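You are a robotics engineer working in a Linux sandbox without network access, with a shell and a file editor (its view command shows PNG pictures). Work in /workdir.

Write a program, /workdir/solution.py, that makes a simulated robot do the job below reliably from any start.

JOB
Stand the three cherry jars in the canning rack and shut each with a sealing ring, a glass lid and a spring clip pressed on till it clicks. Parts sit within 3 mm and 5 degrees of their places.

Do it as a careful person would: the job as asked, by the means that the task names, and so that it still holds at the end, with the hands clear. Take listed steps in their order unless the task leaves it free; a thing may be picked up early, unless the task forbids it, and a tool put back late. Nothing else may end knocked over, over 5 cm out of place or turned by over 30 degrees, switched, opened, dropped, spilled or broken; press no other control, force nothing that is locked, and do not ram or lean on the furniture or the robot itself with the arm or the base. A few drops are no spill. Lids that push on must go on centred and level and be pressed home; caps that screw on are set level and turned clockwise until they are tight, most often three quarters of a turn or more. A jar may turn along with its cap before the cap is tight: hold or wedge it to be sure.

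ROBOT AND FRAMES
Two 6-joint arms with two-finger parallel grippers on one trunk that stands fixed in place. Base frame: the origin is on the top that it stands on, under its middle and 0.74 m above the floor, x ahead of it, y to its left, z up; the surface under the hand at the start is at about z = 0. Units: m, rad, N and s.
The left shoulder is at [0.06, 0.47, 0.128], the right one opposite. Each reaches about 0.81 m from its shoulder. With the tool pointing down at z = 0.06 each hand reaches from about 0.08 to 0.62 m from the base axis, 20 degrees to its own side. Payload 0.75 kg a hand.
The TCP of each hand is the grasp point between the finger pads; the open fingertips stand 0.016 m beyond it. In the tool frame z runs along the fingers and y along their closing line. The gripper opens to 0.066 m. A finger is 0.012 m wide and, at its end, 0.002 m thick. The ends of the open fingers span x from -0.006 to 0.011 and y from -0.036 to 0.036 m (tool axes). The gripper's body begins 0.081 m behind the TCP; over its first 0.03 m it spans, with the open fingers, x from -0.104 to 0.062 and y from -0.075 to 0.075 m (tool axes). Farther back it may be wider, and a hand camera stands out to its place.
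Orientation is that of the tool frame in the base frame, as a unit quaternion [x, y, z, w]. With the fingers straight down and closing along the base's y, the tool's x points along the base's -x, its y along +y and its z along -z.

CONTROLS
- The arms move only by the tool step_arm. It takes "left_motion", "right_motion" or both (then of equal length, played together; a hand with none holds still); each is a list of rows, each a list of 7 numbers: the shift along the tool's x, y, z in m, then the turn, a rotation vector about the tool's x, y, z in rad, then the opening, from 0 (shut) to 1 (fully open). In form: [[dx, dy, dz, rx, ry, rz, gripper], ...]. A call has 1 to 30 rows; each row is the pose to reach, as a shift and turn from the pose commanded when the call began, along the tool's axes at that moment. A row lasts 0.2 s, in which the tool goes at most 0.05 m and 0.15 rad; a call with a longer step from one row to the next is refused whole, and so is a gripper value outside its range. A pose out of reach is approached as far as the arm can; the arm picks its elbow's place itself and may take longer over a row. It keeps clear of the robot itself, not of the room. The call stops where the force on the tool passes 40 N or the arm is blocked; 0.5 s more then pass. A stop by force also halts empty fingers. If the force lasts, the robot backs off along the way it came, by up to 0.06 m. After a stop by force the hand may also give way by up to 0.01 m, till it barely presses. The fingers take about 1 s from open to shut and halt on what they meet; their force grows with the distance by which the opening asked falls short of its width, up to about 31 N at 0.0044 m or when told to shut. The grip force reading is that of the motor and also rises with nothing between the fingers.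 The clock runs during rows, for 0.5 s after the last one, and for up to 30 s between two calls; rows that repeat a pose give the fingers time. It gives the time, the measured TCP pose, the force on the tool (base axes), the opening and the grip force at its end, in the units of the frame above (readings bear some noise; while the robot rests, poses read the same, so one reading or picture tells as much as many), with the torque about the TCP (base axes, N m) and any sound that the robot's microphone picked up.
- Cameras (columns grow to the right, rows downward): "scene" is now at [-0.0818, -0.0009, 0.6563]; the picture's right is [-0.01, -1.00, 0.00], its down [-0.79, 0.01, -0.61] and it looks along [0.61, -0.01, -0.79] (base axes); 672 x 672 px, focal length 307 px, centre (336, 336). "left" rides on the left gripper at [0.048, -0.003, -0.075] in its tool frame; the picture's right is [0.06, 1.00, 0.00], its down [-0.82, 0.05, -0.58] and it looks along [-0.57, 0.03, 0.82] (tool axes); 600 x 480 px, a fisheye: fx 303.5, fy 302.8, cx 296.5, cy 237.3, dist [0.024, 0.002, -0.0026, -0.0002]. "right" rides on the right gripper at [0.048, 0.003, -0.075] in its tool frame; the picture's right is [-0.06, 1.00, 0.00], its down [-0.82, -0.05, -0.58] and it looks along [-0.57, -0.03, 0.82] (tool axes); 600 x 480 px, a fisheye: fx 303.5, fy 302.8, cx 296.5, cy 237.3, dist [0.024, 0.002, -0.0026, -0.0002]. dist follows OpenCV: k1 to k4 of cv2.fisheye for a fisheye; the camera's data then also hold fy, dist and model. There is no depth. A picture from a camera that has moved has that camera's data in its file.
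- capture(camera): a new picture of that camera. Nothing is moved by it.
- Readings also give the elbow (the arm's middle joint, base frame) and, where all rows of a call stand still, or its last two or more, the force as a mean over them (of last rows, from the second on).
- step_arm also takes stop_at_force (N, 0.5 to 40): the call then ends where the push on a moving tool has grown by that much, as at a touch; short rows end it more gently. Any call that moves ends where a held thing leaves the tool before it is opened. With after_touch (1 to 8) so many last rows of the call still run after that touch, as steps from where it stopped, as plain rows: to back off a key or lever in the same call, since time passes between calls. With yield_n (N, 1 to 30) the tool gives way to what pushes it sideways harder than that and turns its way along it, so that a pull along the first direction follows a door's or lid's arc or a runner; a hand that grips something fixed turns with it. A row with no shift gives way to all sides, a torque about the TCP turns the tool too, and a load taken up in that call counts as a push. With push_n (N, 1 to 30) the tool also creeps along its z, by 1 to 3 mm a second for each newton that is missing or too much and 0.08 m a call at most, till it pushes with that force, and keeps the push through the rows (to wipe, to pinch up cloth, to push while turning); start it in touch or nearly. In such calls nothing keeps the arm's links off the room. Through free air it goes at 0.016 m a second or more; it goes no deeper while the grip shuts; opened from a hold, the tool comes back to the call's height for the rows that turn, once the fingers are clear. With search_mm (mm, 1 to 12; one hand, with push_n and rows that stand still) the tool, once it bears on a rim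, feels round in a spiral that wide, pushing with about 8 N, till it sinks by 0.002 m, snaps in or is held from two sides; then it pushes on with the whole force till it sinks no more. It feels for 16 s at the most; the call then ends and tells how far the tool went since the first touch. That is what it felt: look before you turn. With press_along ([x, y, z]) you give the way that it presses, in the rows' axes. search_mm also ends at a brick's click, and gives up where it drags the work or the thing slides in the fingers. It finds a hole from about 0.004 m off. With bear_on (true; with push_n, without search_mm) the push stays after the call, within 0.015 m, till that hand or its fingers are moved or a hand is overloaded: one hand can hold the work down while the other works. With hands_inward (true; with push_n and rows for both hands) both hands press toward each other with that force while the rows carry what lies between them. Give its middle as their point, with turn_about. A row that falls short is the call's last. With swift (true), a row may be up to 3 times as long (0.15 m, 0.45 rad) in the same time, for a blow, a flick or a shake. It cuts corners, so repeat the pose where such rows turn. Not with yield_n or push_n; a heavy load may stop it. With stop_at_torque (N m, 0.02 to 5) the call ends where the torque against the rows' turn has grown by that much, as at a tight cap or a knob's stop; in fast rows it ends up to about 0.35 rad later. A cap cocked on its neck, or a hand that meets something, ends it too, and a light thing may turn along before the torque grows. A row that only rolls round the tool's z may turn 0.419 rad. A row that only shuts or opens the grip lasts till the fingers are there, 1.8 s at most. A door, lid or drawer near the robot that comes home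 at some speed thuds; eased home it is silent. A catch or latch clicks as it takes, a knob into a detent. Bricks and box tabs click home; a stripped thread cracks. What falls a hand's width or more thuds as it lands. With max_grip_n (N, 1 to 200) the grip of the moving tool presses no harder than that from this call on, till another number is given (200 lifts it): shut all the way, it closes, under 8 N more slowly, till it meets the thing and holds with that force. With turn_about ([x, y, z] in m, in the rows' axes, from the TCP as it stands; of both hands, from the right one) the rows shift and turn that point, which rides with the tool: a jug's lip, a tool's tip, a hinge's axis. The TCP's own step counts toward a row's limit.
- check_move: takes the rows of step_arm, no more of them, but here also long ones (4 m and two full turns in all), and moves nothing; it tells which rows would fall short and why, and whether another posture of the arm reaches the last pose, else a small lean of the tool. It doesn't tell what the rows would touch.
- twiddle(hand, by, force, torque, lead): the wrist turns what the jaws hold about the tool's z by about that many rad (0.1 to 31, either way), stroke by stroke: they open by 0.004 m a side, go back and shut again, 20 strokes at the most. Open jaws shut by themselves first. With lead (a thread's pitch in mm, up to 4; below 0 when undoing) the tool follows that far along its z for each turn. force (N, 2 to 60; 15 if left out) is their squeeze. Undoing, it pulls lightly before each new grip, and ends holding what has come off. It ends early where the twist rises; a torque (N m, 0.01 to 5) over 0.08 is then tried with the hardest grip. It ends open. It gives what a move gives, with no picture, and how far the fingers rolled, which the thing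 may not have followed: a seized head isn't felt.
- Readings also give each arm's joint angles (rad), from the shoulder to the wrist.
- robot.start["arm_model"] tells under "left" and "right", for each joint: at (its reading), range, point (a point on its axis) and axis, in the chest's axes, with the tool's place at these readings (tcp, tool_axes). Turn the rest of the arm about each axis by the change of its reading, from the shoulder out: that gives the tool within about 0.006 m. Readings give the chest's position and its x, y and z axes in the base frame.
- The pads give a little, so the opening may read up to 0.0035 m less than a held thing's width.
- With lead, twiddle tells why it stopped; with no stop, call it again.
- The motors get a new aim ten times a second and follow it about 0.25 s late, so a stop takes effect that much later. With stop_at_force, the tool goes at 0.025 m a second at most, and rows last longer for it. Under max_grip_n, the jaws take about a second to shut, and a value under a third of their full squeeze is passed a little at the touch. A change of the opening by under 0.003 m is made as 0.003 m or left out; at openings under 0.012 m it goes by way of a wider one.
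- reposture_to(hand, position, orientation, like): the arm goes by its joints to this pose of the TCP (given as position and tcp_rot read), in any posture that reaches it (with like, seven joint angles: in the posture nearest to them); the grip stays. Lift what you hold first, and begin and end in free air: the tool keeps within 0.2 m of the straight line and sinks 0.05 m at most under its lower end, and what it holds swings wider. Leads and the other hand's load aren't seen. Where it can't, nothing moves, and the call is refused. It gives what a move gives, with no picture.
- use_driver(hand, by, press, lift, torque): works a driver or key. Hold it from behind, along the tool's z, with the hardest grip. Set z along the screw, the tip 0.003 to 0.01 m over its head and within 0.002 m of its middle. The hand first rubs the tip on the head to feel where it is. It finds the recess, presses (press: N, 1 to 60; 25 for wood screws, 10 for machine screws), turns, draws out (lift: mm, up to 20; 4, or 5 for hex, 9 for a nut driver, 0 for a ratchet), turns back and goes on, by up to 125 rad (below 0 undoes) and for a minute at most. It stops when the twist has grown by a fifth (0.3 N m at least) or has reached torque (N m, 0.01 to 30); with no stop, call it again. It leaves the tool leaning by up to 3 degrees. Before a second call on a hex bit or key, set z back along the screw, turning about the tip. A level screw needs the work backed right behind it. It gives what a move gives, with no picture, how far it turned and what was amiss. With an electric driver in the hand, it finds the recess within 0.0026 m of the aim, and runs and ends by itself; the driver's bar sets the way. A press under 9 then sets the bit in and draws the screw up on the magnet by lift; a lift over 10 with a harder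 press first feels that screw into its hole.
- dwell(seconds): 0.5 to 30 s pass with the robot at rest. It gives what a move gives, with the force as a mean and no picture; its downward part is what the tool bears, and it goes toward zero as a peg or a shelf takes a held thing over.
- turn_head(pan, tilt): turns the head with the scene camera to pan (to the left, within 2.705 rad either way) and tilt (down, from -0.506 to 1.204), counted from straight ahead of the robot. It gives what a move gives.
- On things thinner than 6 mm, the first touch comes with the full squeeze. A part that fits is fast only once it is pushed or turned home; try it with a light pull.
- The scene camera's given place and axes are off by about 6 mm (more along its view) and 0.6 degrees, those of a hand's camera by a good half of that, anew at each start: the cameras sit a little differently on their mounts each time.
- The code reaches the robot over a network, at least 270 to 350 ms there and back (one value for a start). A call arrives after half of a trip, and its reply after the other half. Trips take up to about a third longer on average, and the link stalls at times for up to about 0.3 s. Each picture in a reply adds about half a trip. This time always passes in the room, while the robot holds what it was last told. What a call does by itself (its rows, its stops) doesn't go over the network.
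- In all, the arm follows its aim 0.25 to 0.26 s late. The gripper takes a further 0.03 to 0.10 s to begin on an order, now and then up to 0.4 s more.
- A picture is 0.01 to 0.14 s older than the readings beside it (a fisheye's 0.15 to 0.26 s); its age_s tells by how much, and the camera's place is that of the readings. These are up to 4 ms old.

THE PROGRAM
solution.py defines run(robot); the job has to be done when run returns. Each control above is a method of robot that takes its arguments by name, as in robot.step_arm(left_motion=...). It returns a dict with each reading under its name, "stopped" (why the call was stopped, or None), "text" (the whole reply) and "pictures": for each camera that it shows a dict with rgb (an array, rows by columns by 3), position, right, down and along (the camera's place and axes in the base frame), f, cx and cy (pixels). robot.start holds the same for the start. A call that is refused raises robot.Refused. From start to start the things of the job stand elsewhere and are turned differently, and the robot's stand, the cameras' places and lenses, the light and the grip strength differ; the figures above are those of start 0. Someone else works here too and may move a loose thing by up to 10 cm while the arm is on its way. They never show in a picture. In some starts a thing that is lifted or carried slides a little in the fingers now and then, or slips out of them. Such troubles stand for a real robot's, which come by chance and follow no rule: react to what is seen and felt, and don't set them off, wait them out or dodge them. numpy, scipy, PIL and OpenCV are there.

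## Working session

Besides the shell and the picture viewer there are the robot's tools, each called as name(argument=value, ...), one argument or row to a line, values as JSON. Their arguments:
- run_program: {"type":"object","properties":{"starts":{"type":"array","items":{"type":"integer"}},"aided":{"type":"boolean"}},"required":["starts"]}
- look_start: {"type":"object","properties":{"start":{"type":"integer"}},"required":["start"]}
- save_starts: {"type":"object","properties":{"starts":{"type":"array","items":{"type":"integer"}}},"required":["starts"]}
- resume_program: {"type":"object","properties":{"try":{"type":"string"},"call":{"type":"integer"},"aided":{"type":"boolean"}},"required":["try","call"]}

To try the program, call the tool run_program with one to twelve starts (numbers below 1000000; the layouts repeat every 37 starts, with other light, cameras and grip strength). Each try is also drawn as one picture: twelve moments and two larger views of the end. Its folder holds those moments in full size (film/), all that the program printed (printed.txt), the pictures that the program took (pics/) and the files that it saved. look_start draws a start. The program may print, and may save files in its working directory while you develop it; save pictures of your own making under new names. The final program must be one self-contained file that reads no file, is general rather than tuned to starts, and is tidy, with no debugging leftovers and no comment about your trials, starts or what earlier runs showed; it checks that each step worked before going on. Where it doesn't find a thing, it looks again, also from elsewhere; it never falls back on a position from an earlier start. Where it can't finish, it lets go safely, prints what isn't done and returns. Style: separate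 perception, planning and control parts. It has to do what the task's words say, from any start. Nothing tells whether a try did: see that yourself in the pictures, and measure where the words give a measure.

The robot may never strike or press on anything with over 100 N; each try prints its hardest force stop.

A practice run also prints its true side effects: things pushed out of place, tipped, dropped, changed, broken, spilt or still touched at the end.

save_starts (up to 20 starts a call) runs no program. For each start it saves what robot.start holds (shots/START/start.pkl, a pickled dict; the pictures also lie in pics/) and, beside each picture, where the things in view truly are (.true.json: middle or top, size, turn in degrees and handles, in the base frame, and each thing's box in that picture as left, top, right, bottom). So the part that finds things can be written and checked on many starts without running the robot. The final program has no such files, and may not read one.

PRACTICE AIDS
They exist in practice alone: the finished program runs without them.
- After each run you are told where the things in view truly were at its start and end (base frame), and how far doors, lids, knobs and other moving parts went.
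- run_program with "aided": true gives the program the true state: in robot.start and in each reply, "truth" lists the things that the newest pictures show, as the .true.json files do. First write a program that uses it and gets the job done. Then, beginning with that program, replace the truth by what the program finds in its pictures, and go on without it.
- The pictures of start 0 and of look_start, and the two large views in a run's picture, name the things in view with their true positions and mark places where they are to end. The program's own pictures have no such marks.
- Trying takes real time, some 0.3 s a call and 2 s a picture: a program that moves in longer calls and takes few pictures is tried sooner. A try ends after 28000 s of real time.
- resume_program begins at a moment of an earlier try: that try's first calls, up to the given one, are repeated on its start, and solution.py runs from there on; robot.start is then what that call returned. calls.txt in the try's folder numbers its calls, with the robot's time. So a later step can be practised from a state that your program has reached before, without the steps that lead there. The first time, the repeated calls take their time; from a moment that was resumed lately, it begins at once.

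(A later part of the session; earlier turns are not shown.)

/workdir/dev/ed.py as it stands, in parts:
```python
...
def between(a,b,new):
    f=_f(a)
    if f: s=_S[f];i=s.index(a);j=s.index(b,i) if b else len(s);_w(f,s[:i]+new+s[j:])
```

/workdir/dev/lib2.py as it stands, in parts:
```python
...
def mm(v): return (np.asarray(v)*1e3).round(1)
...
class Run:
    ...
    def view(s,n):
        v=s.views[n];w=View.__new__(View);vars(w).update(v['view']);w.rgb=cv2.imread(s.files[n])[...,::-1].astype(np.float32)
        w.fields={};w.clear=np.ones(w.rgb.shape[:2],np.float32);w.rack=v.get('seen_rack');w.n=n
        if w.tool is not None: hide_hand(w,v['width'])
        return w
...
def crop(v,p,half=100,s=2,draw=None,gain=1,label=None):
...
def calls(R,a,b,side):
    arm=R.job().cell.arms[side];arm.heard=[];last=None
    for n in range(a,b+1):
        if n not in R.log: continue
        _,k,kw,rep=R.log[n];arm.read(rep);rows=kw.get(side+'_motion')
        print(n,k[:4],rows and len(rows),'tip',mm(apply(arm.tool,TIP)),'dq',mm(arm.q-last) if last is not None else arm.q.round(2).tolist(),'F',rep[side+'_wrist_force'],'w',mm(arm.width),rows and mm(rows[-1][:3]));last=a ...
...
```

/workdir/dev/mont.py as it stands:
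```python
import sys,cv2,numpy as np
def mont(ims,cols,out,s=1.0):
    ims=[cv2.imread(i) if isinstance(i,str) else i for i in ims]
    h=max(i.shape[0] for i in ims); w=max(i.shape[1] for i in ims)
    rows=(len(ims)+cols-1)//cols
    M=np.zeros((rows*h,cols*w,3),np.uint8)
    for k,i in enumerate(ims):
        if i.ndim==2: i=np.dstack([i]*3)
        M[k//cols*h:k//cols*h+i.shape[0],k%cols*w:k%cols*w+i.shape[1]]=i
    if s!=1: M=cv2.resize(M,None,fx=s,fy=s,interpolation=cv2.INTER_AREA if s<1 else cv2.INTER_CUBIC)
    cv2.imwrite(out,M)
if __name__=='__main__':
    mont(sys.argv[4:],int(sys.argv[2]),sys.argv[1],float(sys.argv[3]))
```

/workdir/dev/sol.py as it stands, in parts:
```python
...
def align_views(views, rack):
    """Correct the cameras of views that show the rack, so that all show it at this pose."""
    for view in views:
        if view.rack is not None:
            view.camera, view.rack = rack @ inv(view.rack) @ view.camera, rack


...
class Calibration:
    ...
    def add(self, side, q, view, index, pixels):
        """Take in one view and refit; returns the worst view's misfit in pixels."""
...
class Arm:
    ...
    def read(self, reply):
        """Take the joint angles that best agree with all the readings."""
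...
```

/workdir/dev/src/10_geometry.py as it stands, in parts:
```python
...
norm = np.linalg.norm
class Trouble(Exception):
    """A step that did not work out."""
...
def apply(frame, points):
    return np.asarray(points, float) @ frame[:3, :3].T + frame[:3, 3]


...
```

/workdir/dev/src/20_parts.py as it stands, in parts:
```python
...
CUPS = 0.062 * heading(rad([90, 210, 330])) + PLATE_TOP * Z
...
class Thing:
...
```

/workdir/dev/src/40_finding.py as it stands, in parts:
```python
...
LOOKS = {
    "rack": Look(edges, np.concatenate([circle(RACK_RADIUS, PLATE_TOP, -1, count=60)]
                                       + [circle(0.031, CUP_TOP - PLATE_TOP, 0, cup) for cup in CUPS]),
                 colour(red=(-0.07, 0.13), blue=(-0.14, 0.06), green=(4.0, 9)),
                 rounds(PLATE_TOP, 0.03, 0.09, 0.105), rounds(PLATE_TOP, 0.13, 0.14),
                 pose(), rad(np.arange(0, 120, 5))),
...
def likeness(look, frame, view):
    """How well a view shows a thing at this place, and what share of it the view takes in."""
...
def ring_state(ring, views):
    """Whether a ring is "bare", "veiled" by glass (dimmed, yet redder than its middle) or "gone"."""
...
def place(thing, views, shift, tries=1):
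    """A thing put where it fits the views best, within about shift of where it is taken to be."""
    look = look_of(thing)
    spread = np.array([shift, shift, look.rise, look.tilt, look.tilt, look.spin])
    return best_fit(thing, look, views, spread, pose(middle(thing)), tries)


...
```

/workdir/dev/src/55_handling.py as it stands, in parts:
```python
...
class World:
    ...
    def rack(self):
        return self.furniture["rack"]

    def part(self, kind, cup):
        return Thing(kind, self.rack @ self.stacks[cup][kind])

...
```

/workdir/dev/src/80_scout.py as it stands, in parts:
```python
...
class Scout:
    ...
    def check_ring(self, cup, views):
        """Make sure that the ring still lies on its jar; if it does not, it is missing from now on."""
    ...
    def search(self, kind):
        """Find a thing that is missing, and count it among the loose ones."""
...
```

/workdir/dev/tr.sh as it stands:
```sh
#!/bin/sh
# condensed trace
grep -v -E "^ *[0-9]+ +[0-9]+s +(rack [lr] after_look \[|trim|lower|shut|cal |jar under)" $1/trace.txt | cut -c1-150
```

```bash
cd /workdir; cat > dev/g4.py <<'E'
import glob,re,sys,numpy as np,collections
D=collections.defaultdict(list)
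for f in sorted(sum((glob.glob('/workdir/runs/%s_start*/trace.txt'%a) for a in sys.argv[1:]),[])):
    kind=side=None;phase=''
    for l in open(f):
        m=re.search(r'===== (\w+)',l)
        if m: kind=m[1];phase='pick'
        m=re.search(r' move (\w+) g\d+ (\w+)',l)
        if m: side=m[1];nxt=m[2];phase='pick'
        if 'picked' in l: phase=nxt
        if 'SEATED' in l: phase='press'
        m=re.search(r'lower \[(.*)\]',l)
        if m: D[kind,phase,side].append([float(x) for x in m[1].split()])
for k in sorted(D,key=str):
    a=np.array(D[k]);print(k,len(a),'z pct',np.percentile(a[:,2],[0,3,10,50,90,100]).round(1),'xy',np.percentile(np.hypot(a[:,0],a[:,1]),[50,90,100]).round(1))
E
python3 dev/g4.py 037 038 035; cd dev; cat > /tmp/c.py <<'E'
exec(open('/workdir/dev/lib2.py').read())
calls(Run('038_start96'),377,383,'right');print();calls(Run('038_start91'),322,329,'left');print();calls(Run('038_start91'),352,360,'left');print();calls(Run('038_start94'),652,665,'right')
E
python3 /tmp/c.py
```

```text
('clip', 'final', 'left') 126 z pct [-4.1 -2.2 -1.4 -0.4  0.8  4.6] xy [0.7 1.2 3. ]
('clip', 'final', 'right') 90 z pct [-2.  -1.5 -1.2 -0.6  0.4  2.9] xy [0.7 1.2 1.8]
('clip', 'pick', 'left') 298 z pct [-3.7 -1.8 -1.3 -0.4  0.7  4.7] xy [0.8 1.5 2.4]
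('clip', 'pick', 'right') 66 z pct [-2.7 -2.2 -1.4 -0.3  3.6  4.9] xy [0.8 1.5 1.9]
('clip', 'press', 'left') 41 z pct [1.6 2.2 2.5 3.2 4.2 4.7] xy [1.2 1.8 2.1]
('clip', 'press', 'right') 31 z pct [1.4 1.6 2.3 3.  4.1 4.5] xy [1.3 1.8 2. ]
('clip', 'stage', 'left') 186 z pct [-1.3 -0.9 -0.6  0.8  2.3  9.6] xy [0.9 1.6 8.3]
('clip', 'stage', 'right') 4 z pct [-0.9 -0.8 -0.6  0.1  2.   2.7] xy [0.6 1.2 1.5]
('jar', 'final', 'left') 80 z pct [-1.  -0.8 -0.5 -0.1  0.2 16.7] xy [0.5 0.9 5. ]
('jar', 'final', 'right') 25 z pct [-0.9 -0.8 -0.6 -0.1  3.6 21.2] xy [0.7 1.4 5.1]
('jar', 'pick', 'left') 88 z pct [-1.9 -1.7 -1.4 -0.7 -0.1  0.6] xy [0.7 1.3 1.9]
('jar', 'pick', 'right') 32 z pct [-2.6 -1.8 -1.5 -0.4  0.7  0.9] xy [0.8 1.3 1.8]
('jar', 'stage', 'left') 2 z pct [-0.2 -0.2 -0.1  0.4  0.8  0.9] xy [0.9 1.  1.1]
('jar', 'stage', 'right') 3 z pct [-1.2 -1.1 -1.  -0.3  0.8  1.1] xy [1.  1.2 1.2]
('lid', 'final', 'left') 10 z pct [-0.3 -0.2 -0.   0.8  1.9  3. ] xy [0.8 1.9 2.1]
('lid', 'final', 'right') 105 z pct [-0.8 -0.6 -0.2  0.7  3.3  6.1] xy [0.8 1.5 3.2]
('lid', 'pick', 'left') 12 z pct [-1.1 -1.1 -1.  -0.2  0.9  1.1] xy [0.6 1.2 1.3]
('lid', 'pick', 'right') 117 z pct [-2.5 -1.7 -1.2 -0.4  0.3  0.7] xy [0.8 1.4 1.9]
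('lid', 'press', 'left') 10 z pct [2.  2.  2.  2.7 4.8 9.8] xy [0.6 1.  2.3]
('lid', 'press', 'right') 101 z pct [-0.7  2.1  2.4  3.   4.  10.6] xy [0.9 1.6 2.9]
('lid', 'stage', 'left') 1 z pct [-0.3 -0.3 -0.3 -0.3 -0.3 -0.3] xy [0.8 0.8 0.8]
('lid', 'stage', 'right') 1 z pct [-0.3 -0.3 -0.3 -0.3 -0.3 -0.3] xy [0.8 0.8 0.8]
('ring', 'final', 'left') 6 z pct [-4.  -3.5 -2.4 -0.2  0.8  0.8] xy [0.5 0.6 0.7]
('ring', 'final', 'right') 108 z pct [-4.  -2.8 -1.7  0.2  1.2  2.7] xy [0.5 1.1 1.7]
('ring', 'pick', 'left') 8 z pct [-5.2 -4.5 -2.8 -0.4  0.4  1. ] xy [1.  1.2 1.3]
('ring', 'pick', 'right') 119 z pct [-2.7 -1.7 -1.3 -0.6  0.1  1.9] xy [0.8 1.5 2.3]
378 step None tip [388.8 -43.7 115.5] dq [0.92, 0.53, 1.14, -0.02, 1.25, -0.27] F [-0.7, 0.4, -1.6] w 54.6 None
379 step None tip [388.7 -43.7 115.6] dq [ 0.3 -0.2  0.  -0.5  0.2  0.2] F [0.0, 0.1, -1.7] w 54.6 None
380 step 6 tip [389.5 -43.6 107.3] dq [ -4.3   1.1  26.7   9.3 -33.4 -15.9] F [0.7, 0.9, 4.1] w 54.6 [ 4.4  0.5 17.5]
381 step 6 tip [395.4 -46.2 103.2] dq [-10.5  -4.6  23.7  -2.2 -35.3   2.1] F [0.3, -1.7, 4.5] w 54.6 [ 2.9  1.3 13.1]
382 repo None tip [395.4 -46.1 103.2] dq [ 0.1  0.1 -0.1  0.  -0.1  0. ] F [-1.0, -2.0, 4.4] w 54.6 None
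383 repo None tip [395.4 -46.2 103.3] dq [ 0.6 -0.3  0.2 -1.5  0.4 -0.1] F [-2.5, -3.9, -1.2] w 54.6 None

323 step 6 tip [332.4   2.6  97.7] dq [-1.0, 0.58, 1.12, -0.1, 1.31, 0.72] F [-1.0, 2.6, 0.5] w 21.1 [ 4.  -3.4 22.5]
324 step 7 tip [333.2   0.7 106.9] dq [ -0.2  -5.2 -20.4  -0.5  14.3   1. ] F [0.3, -1.3, 3.7] w 21.1 [-1.5  0.6 -3.6]
325 step 4 tip [334.3   2.6 106.2] dq [ 0.2  0.3  0.4  9.1  4.3 -0.6] F [2.0, -2.0, -1.9] w 21.1 [ 0.5  1.3 -9.4]
326 step 6 tip [334.6   1.5  90.3] dq [  0.   14.   29.3  -4.2 -40.9  10.7] F [0.6, -1.1, 4.7] w 21.1 [ 3.6 -2.  23.6]
327 step 3 tip [333.9   1.5  90.3] dq [-0.4 -4.7  8.9 -2.4 -8.1  0.3] F [-0.8, 3.2, 1.4] w 0.0 [ 0. -0.  0.]
328 repo None tip [334.2   1.1  90.2] dq [ 0.2  0.2  0.2 -0.5 -2.8  0.2] F [2.3, -4.1, -0.4] w 0.0 None
329 repo None tip [334.2   1.1  90.3] dq [ 0.  -0.1 -0.1 -0.   0.1 -0. ] F [0.8, -1.5, 0.8] w 0.0 None

353 step 7 tip [337.6   0.4 100.4] dq [-1.01, 0.62, 1.03, -0.05, 1.38, 0.64] F [1.3, -2.8, 3.0] w 9.1 [ 5.2  1.7 26.5]
354 step 4 tip [336.2   1.2  99. ] dq [ 0.2  0.1  4.3 -4.   1.8  1.5] F [0.5, -2.2, -0.9] w 9.1 [-2.4  1.3 -9.5]
355 step 5 tip [335.9   1.5  92. ] dq [  0.2  -0.2  24.1  -1.8 -24.6   3.1] F [6.0, -10.9, 1.9] w 9.1 [ 2.4 -0.6  6.2]
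356 step 4 tip [335.4   1.9  92.3] dq [ 0.2 -0.6 -0.3 -1.5  3.1  2.5] F [-3.3, 4.7, -1.2] w 9.1 [-1.4  0.2  2.1]
357 step 4 tip [337.1   1.2  92.8] dq [-0.5 -0.  -1.4  6.3 -5.5  2.4] F [-1.6, 3.3, -0.9] w 9.1 [-0.4  0.5 -0. ]
358 step 4 tip [335.8   0.5  92.9] dq [-0.4 -0.2  0.2 -5.9  0.5  1.4] F [2.2, -3.9, 1.2] w 9.1 [ 0.2 -0.3 -0. ]
359 step 4 tip [335.6   1.4  92.5] dq [-0.8 -0.4  1.7  3.5  1.9  2.4] F [3.2, -4.4, 0.7] w 9.1 [ 0.2  0.1 -0. ]
360 step 3 tip [334.3   2.4  88.5] dq [ 0.7 -0.3 13.9 -4.4 -8.7 -2.1] F [-3.0, 5.5, -3.3] w 22.1 [-0.  0.  0.]

652 step 3 tip [ 379.  -158.3  163.8] dq [0.43, 0.45, 1.33, 0.74, 1.72, 1.72] F [-0.6, -0.4, -0.8] w 0.0 [ 0. -0.  0.]
653 step 10 tip [ 338.9 -120.2  148.4] dq [ 445.8 -120.4   11.7 -727.4 -197.4 -354.8] F [-2.7, -2.9, 2.2] w 0.0 [ 29.3 -12.2  57. ]
654 step 2 tip [ 338.8 -120.3  148.1] dq [-0.2  0.3  0.5  0.7  0.1 -0.1] F [0.3, -1.1, -1.6] w 0.0 [ 0.5 -1.5 -5.5]
656 step 6 tip [ 340.4 -120.1  128. ] dq [  0.6   4.5  60.7  -5.4 -77.1   5.7] F [0.6, 0.5, 3.4] w 0.0 [-2.1  1.4 27.1]
657 step 5 tip [ 341.2 -118.7  119.8] dq [  0.7   5.1  20.3   0.2 -32.6   1.2] F [-0.1, 0.6, 8.6] w 0.0 [ 0.2  0.6 12. ]
658 step 5 tip [ 341.2 -118.5  119.7] dq [-0.5 -1.9  3.1  1.7 -5.  -0.4] F [5.3, 6.0, 8.4] w 0.0 [ 1.7 -0.1 -5.6]
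659 step 4 tip [ 341.1 -118.4  119.6] dq [-0.3 -1.8  3.1  1.4 -3.6 -0.3] F [4.3, 4.9, 16.8] w 0.0 [-1.3 -1.7 10.3]
660 step 4 tip [ 341.1 -118.4  119.7] dq [-0.1 -0.6  0.5  0.3 -0.7 -0.1] F [3.1, 3.1, 22.3] w 0.0 [ 0.2 -1.6  6.6]
661 step 4 tip [ 341.3 -118.2  119.8] dq [ 0.3 -0.9  1.2 -0.3 -2.9  0.1] F [5.6, 5.9, 28.6] w 0.0 [ 0.1 -1.3  5.3]
662 step 4 tip [ 341.3 -118.2  119.7] dq [ 0.2 -1.6  2.7 -0.6 -3.5  0.1] F [6.2, 5.8, 32.0] w 0.0 [ 0.1 -0.8  4.3]
663 step 4 tip [ 341.3 -118.2  119.7] dq [-0.1 -0.5  0.8  0.3 -0.8 -0.1] F [2.9, 2.8, 34.2] w 0.0 [ 0.  -0.8  3.3]
664 step 4 tip [ 341.3 -118.3  119.7] dq [ 0.2 -0.1  0.1 -1.   0.1  0.2] F [4.6, 5.9, 36.7] w 0.0 [ 0.1 -0.9  3.2]
665 step 8 tip [ 341.4 -119.3  148.2] dq [ -1.9 -13.1 -76.5  -0.8  96.1  -0.2] F [1.5, 1.0, -6.1] w 0.0 [  0.9   3.1 -75.6]
```

```bash
cd /workdir/dev; cat > /tmp/c.py <<'E'
exec(open('/workdir/dev/lib2.py').read())
R=Run('038_start96');ims=[]
P=np.array([.389,-.042,.095])
for n,v in R.views.items():
    if 290<n<520:
        T=[(t['name'][:8],mm(t['centre']).tolist(),t['tilt'],mm(t['foot_top_z']).tolist()) for t in v['truth'] if norm(np.array(t['centre'])[:2]-[.394,-.043])<.03]
        if T and (n in (356,375,377,391,397) or n>440): print(n,v['tag'],T)
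for n in (356,375,377,391,397,394): 
    if n in R.views: ims.append(crop(R.view(n),P,90,2.2,label=str(n)))
mont(ims,3,'/workdir/v/a.png')
E
python3 /tmp/c.py | cut -c1-260 | head -20; sh tr.sh ../runs/038_start96 | awk '$1>=427 && $1<=560' | cut -c1-140
```

```text
356 ['seat', 'accept', 'sits'] [('sealing ', [390.0, -44.0, 94.0], 0, [92.0, 95.0]), ('open che', [395.0, -43.0, 52.0], 0, [10.0, 95.0])]
375 ['advance', 'seat', 'aim'] [('sealing ', [390.0, -44.0, 94.0], 0, [92.0, 95.0]), ('open che', [395.0, -43.0, 52.0], 0, [10.0, 95.0]), ('glass li', [393.0, -43.0, 117.0], 1, [107.0, 127.0])]
377 ['advance', 'seat', 'aim'] [('sealing ', [390.0, -44.0, 94.0], 0, [92.0, 95.0]), ('open che', [395.0, -43.0, 52.0], 0, [10.0, 95.0]), ('glass li', [394.0, -43.0, 116.0], 1, [106.0, 126.0])]
443 ['advance', 'pick', 'confirm'] [('sealing ', [396.0, -47.0, 95.0], 8, [88.0, 103.0]), ('open che', [394.0, -43.0, 52.0], 0, [10.0, 95.0])]
453 ['advance', 'seat', 'aim'] [('sealing ', [396.0, -47.0, 95.0], 8, [88.0, 103.0]), ('open che', [394.0, -43.0, 52.0], 0, [10.0, 95.0]), ('glass li', [395.0, -43.0, 118.0], 0, [108.0, 128.0])]
455 ['advance', 'seat', 'aim'] [('sealing ', [396.0, -47.0, 95.0], 8, [88.0, 103.0]), ('open che', [394.0, -43.0, 52.0], 0, [10.0, 95.0]), ('glass li', [395.0, -44.0, 118.0], 0, [108.0, 127.0])]
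460 ['let_go', 'set_aside', 'set_down'] [('sealing ', [396.0, -47.0, 95.0], 8, [88.0, 103.0]), ('open che', [394.0, -43.0, 52.0], 0, [10.0, 95.0])]
467 ['recover', 'search', 'inspect'] [('sealing ', [396.0, -47.0, 95.0], 8, [88.0, 103.0]), ('open che', [394.0, -43.0, 52.0], 0, [10.0, 95.0])]
470 ['recover', 'search', 'inspect'] [('sealing ', [396.0, -47.0, 95.0], 8, [88.0, 103.0]), ('open che', [394.0, -43.0, 52.0], 0, [10.0, 95.0])]
473 ['recover', 'search', 'inspect'] [('sealing ', [396.0, -47.0, 95.0], 8, [88.0, 103.0]), ('open che', [394.0, -43.0, 52.0], 0, [10.0, 95.0])]
476 ['advance', 'prepare', 'inspect'] [('sealing ', [396.0, -47.0, 95.0], 8, [88.0, 103.0]), ('open che', [394.0, -43.0, 52.0], 0, [10.0, 95.0])]
479 ['advance', 'prepare', 'inspect'] [('sealing ', [396.0, -47.0, 95.0], 8, [88.0, 103.0]), ('open che', [394.0, -43.0, 52.0], 0, [10.0, 95.0])]
483 ['advance', 'pick', 'confirm'] [('sealing ', [396.0, -47.0, 95.0], 8, [88.0, 103.0]), ('open che', [394.0, -43.0, 52.0], 0, [10.0, 95.0])]
492 ['advance', 'seat', 'aim'] [('sealing ', [389.0, -45.0, 118.0], 1, [116.0, 120.0]), ('open che', [394.0, -43.0, 52.0], 0, [10.0, 95.0])]
499 ['seat', 'accept', 'sits'] [('sealing ', [389.0, -44.0, 94.0], 0, [92.0, 95.0]), ('open che', [394.0, -43.0, 52.0], 0, [10.0, 95.0])]
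502 ['seat', 'accept', 'sits'] [('sealing ', [389.0, -44.0, 94.0], 0, [92.0, 95.0]), ('open che', [394.0, -43.0, 52.0], 0, [10.0, 95.0])]
505 ['advance', 'prepare', 'inspect'] [('sealing ', [389.0, -44.0, 94.0], 0, [92.0, 95.0]), ('open che', [394.0, -43.0, 52.0], 0, [10.0, 95.0])]
508 ['advance', 'prepare', 'inspect'] [('sealing ', [389.0, -44.0, 94.0], 0, [92.0, 95.0]), ('open che', [394.0, -43.0, 52.0], 0, [10.0, 95.0])]
512 ['advance', 'pick', 'confirm'] [('sealing ', [389.0, -44.0, 94.0], 0, [92.0, 95.0]), ('open che', [394.0, -43.0, 52.0], 0, [10.0, 95.0])]
 427 1047s    held 0.33 shift [ 0.6  0.  -1.1] rot [ 0.8 -1.9  0.7] at [266.  46.  52.] tilt 14 err [-0.4 -0.  -0.2] T(tilt 77 z [14. 90.])
 432 1058s ===== lid cup 2
 438 1073s inspect lid l 2 0.38 at [228.  23.  10.] tilt 0 err [ 1.3 -0.2 -0.3] T(tilt 0 z [ 0. 19.])
 439 1089s move right g1 final cost 0.05 lean 12/12
 448 1108s picked w 54.6 hold [0.3 0.  0. ]
 448 1108s    carry len 229 z [ 19  38  57  76 100 115 111]
 455 1126s    held 0.43 shift [-0.3  0.2 -2.5] rot [ 0.4 -1.2  0.3] at [390. -43. 118.] tilt 1 err [-0.9 -1.5  0.2] T(tilt 0 z [108. 128.])
 457 1136s TROUBLE the ring is no longer in its place ['aim', 'check_ring']
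 457 1136s    carry len 300 z [109 116  87  71  50  41  25]
 460 1143s    held 0.41 shift [ 0.4 -0.  -0.2] rot [-0.  1.  0.] at [160. -21.  33.] tilt 1 err [ 0.4 -1.2 -0. ] T(tilt 1 z [23. 43.])
 464 1152s ===== ring cup 2
 464 1152s SEARCH ring [390.3 -42.6  91.8]
 473 1166s inspect ring r 3 0.79 at [392. -47.  95.] tilt 8 err [ 0.5 -0.5 -0. ] T(tilt 8 z [ 88. 103.])
 473 1166s FOUND at [392. -47.  95.] tilt 8 err [ 0.5 -0.5 -0. ] T(tilt 8 z [ 88. 103.])
 473 1166s ===== ring cup 2
 479 1190s inspect ring r 2 0.80 at [393. -46.  96.] tilt 8 err [ 0.6 -0.5  0.5] T(tilt 8 z [ 88. 103.])
 479 1190s move right g2 final cost 0.28 lean 8/12
 489 1210s picked w 9.1 hold [ 0.6  0.  -1.4]
 489 1210s    carry len 15 z [112 112 112 113 113 115 117]
 492 1213s    held 0.79 shift [ 0.4 -0.1 -2.7] rot [-0.5 -1.4 -0.2] at [386. -44. 118.] tilt 2 err [1.  0.4 0.3] T(tilt 1 z [116. 120.])
 502 1230s SEATED ring 0.75 off [-0.2  0.4  0.2] at [385. -43.  93.] tilt 1 err [ 0.1 -0.1 -0.7] T(tilt 0 z [92. 95.])
 502 1230s ===== lid cup 2
 508 1242s inspect lid r 2 0.56 at [ 490. -297.    9.] tilt 3 err [ 0.6 -0.6 -1.3] T(tilt 0 z [ 0. 19.])
 508 1242s move right g1 final cost 0.02 lean 9/12
 516 1257s picked w 54.9 hold [ 1.3  0.  -1.1]
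 516 1257s    carry len 354 z [ 20  38  61  84  97 115 111]
 522 1272s    held 0.36 shift [-0.3  0.1 -1.7] rot [-0.  -5.1  0. ] at [388. -43. 115.] tilt 4 err [-0.5 -0.8 -0.4] T(tilt 2 z [104. 126.])
 533 1295s SEATED lid 0.43 off [-0.  -0.   0.2] at [390. -42.  95.] tilt 0 err [ 0.7 -1.1 -0.6] T(tilt 0 z [ 86. 105.])
 541 1315s    press 8 tip [392.  -36.8 105.9] [4.8, 6.4, 8.8]
 542 1318s PRESSED lid -0.2 False
 542 1318s ===== lid cup 1
 548 1327s inspect lid r 2 0.62 at [ 138. -164.    9.] tilt 1 err [-0.  -0.5 -0.8] T(tilt 0 z [ 0. 19.])
 548 1327s move right g0 final cost 0.00 lean 1/0
 557 1344s picked w 54.6 hold [-0.1  0.  -0.1]
 557 1344s    carry len 461 z [ 24  24  26  37  59 100 111]
```

View /workdir/v/a.png

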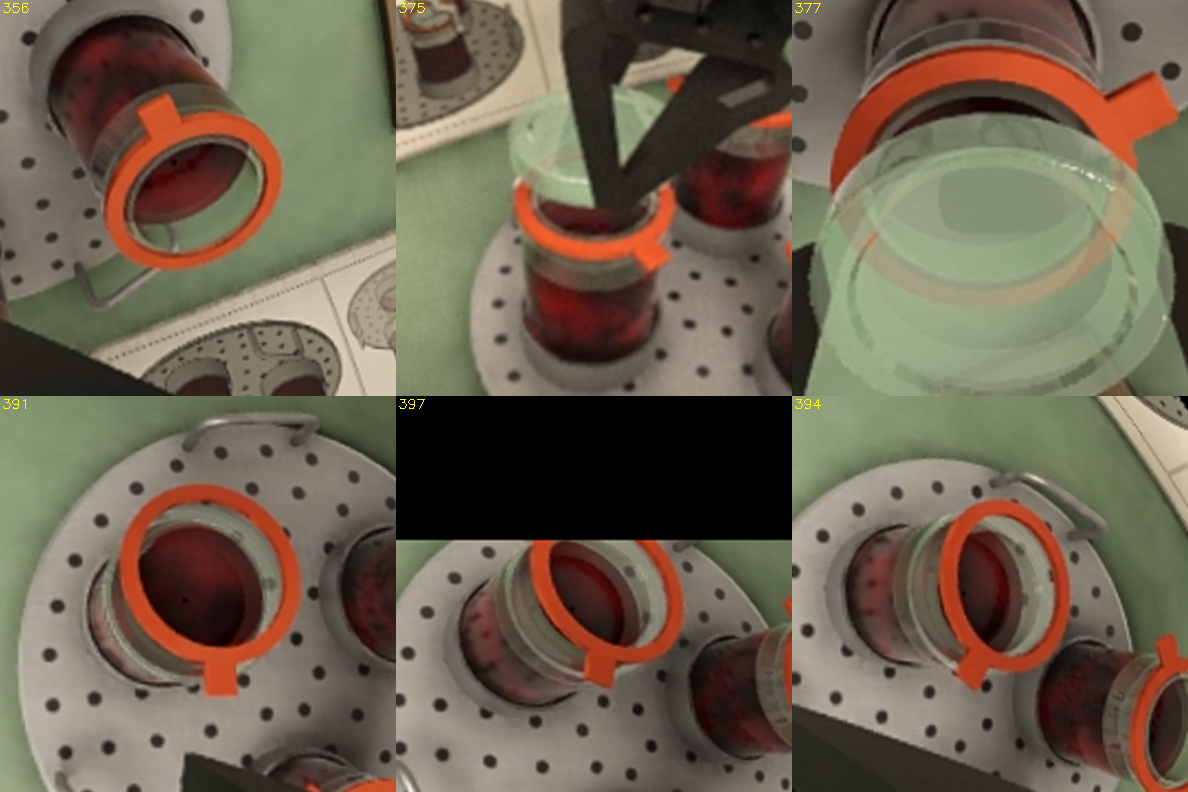

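```bash
cd /workdir/dev; cat > g5.py <<'E'
exec(open('/workdir/dev/lib2.py').read())
import multiprocessing as mp,os
cv2.setNumThreads(1)
def one(d):
    R=Run(d)
    ns=[n for n,v in R.views.items() if 'aim' in v['tag'] and any(l[0]=='clip' for l in v['loads'].values())]
    for a,b in zip(ns,ns[1:]):
        if R.views[a]['side']==R.views[b]['side'] or b-a>4: continue
        v=R.views[b];rack=v['seen_rack'] if v.get('seen_rack') is not None else v['rack'];V=[R.view(a),R.view(b)];align_views(V,rack)
        held=list(v['loads'].values())[0][1][:3,3];cup=np.argmin(norm((apply(rack,CUPS)-held)[:,:2],axis=1))
        ring=Thing('ring',rack@v['stacks'][cup]['ring'])
        print(ring_state(ring,V),ring_state(ring,V[:1]),ring_state(ring,V[1:]),flush=True)
if __name__=='__main__':
    with mp.Pool(2) as P: P.map(one,[d for a in sys.argv[1:] for d in sorted(glob.glob('/workdir/runs/%s_start*'%a)) if os.path.exists(d+'/log.pkl')],1)
E
export OMP_NUM_THREADS=1; python3 g5.py 038 037 035 2>&1 | sort | uniq -c; cat build.py; cd ..; cat dev/src/*.py > /tmp/all.py; awk 'length>120{print FILENAME": "FNR": "length}' dev/src/*.py; python3 - <<'E'
import ast,collections,re
src=open('/tmp/all.py').read();t=ast.parse(src)
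words=collections.Counter(re.findall(r'[A-Za-z_]\w*',src))
defs=set()
for n in ast.walk(t):
    if isinstance(n,(ast.FunctionDef,ast.ClassDef)): defs.add(n.name)
    if isinstance(n,ast.Name) and isinstance(n.ctx,ast.Store): defs.add(n.id)
    if isinstance(n,ast.Attribute) and isinstance(n.ctx,ast.Store): defs.add(n.attr)
    if isinstance(n,ast.alias): defs.add(n.asname or n.name)
print('once:',sorted(d for d in defs if words[d]<2))
for f in ast.walk(t):
    if isinstance(f,ast.FunctionDef):
        loads={n.id for n in ast.walk(f) if isinstance(n,ast.Name) and isinstance(n.ctx,ast.Load)}
        st={n.id for n in ast.walk(f) if isinstance(n,ast.Name) and isinstance(n.ctx,ast.Store)}|{a.arg for a in f.args.args}
        u=st-loads-{'_','self'}
        if u: print(f.name,u)
print('no doc:',[f.name for f in ast.walk(t) if isinstance(f,(ast.FunctionDef,ast.ClassDef)) and not ast.get_docstring(f) and f.end_lineno-f.lineno>9])
E
```

```text
      1 gone gone gone
      3 veiled veiled gone
    104 veiled veiled veiled
import sys,glob
src=''.join(open(f).read() for f in sorted(glob.glob('/workdir/dev/src/*.py')))
open('/workdir/dev/sol.py','w').write(src)
if len(sys.argv)>1:
    src+='\n\n'+open('/workdir/dev/harness.py').read()+'\n'+open(sys.argv[1]).read()
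open('/workdir/solution.py','w').write(src)
dev/src/40_finding.py: 131: 135
dev/src/40_finding.py: 133: 122
dev/src/40_finding.py: 150: 133
dev/src/40_finding.py: 209: 128
dev/src/45_fallen.py: 31: 123
dev/src/45_fallen.py: 86: 121
dev/src/45_fallen.py: 93: 125
dev/src/45_fallen.py: 97: 125
dev/src/45_fallen.py: 103: 139
dev/src/50_planning.py: 249: 126
dev/src/50_planning.py: 308: 126
dev/src/55_handling.py: 24: 124
dev/src/55_handling.py: 35: 122
dev/src/55_handling.py: 42: 124
dev/src/55_handling.py: 93: 124
dev/src/55_handling.py: 163: 124
dev/src/55_handling.py: 177: 132
dev/src/55_handling.py: 290: 122
dev/src/55_handling.py: 321: 121
dev/src/55_handling.py: 324: 123
dev/src/55_handling.py: 339: 127
dev/src/55_handling.py: 341: 132
dev/src/70_workcell.py: 30: 125
dev/src/80_scout.py: 110: 122
dev/src/80_scout.py: 112: 122
dev/src/80_scout.py: 118: 129
dev/src/80_scout.py: 120: 125
dev/src/80_scout.py: 140: 127
dev/src/80_scout.py: 143: 131
dev/src/90_job.py: 268: 126
dev/src/90_job.py: 276: 130
once: ['JAR_SHOULDER']
no doc: ['thing_shapes', 'furniture_shapes', 'rays', '__init__', '__init__', 'explore', 'do', 'pick']
```

```bash
cd /workdir/dev; cat > /tmp/e3.py <<'E'
exec(open('/workdir/dev/ed.py').read())
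between('''    def check_ring(self, cup, views):''','''    def search(self, kind):''','''    def check_top(self, cup, views):
        """Make sure that the ring or lid on top in a cup is still there; if not, it is missing from now on."""
        ring, kind = self.world.part("ring", cup), list(self.world.stacks[cup])[-1]
        if kind == "lid":
            there = ring_state(ring, views) == "veiled"
        else:
            seen = place(ring, views, 0.001, 3)
            score = max(likeness(LOOKS["ring"], seen.frame, view)[0] for view in views)
            there = score > self.LIKELY["ring"] and norm((seen.position - ring.position)[:2]) < 0.003
        if not there:
            self.world.missing = self.world.part(kind, cup)
            del self.world.stacks[cup][kind]
            raise Trouble(f"the {kind} under it is no longer in its place")

''')
E
cat ed.py; python3 /tmp/e3.py; grep -n -A20 "def check_top" src/80_scout.py
```

```text
import glob,atexit,sys
_S={f:open(f).read() for f in sorted(glob.glob('/workdir/dev/src/*.py'))}
def _f(a):
    F=[f for f,s in _S.items() for _ in range(s.count(a))]
    if len(F)!=1: print('EDIT FAILED (%d matches):'%len(F),a[:90]);return None
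    return F[0]
def _w(f,s): _S[f]=s;open(f,'w').write(s)
def sub(a,b):
    f=_f(a)
    if f: _w(f,_S[f].replace(a,b))
def between(a,b,new):
    f=_f(a)
    if f: s=_S[f];i=s.index(a);j=s.index(b,i) if b else len(s);_w(f,s[:i]+new+s[j:])
184:    def check_top(self, cup, views):
185-        """Make sure that the ring or lid on top in a cup is still there; if not, it is missing from now on."""
186-        ring, kind = self.world.part("ring", cup), list(self.world.stacks[cup])[-1]
187-        if kind == "lid":
188-            there = ring_state(ring, views) == "veiled"
189-        else:
190-            seen = place(ring, views, 0.001, 3)
191-            score = max(likeness(LOOKS["ring"], seen.frame, view)[0] for view in views)
192-            there = score > self.LIKELY["ring"] and norm((seen.position - ring.position)[:2]) < 0.003
193-        if not there:
194-            self.world.missing = self.world.part(kind, cup)
195-            del self.world.stacks[cup][kind]
196-            raise Trouble(f"the {kind} under it is no longer in its place")
197-
198-    def search(self, kind):
199-        """Find a thing that is missing, and count it among the loose ones."""
200-        try:
201-            for thing in self.hints(kind) if self.fruitless[kind] < len(self.STAGGERS) else []:
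202-                thing.guessed = True
203-                self.world.loose.append(thing)
204-                with suppress(Trouble):
```

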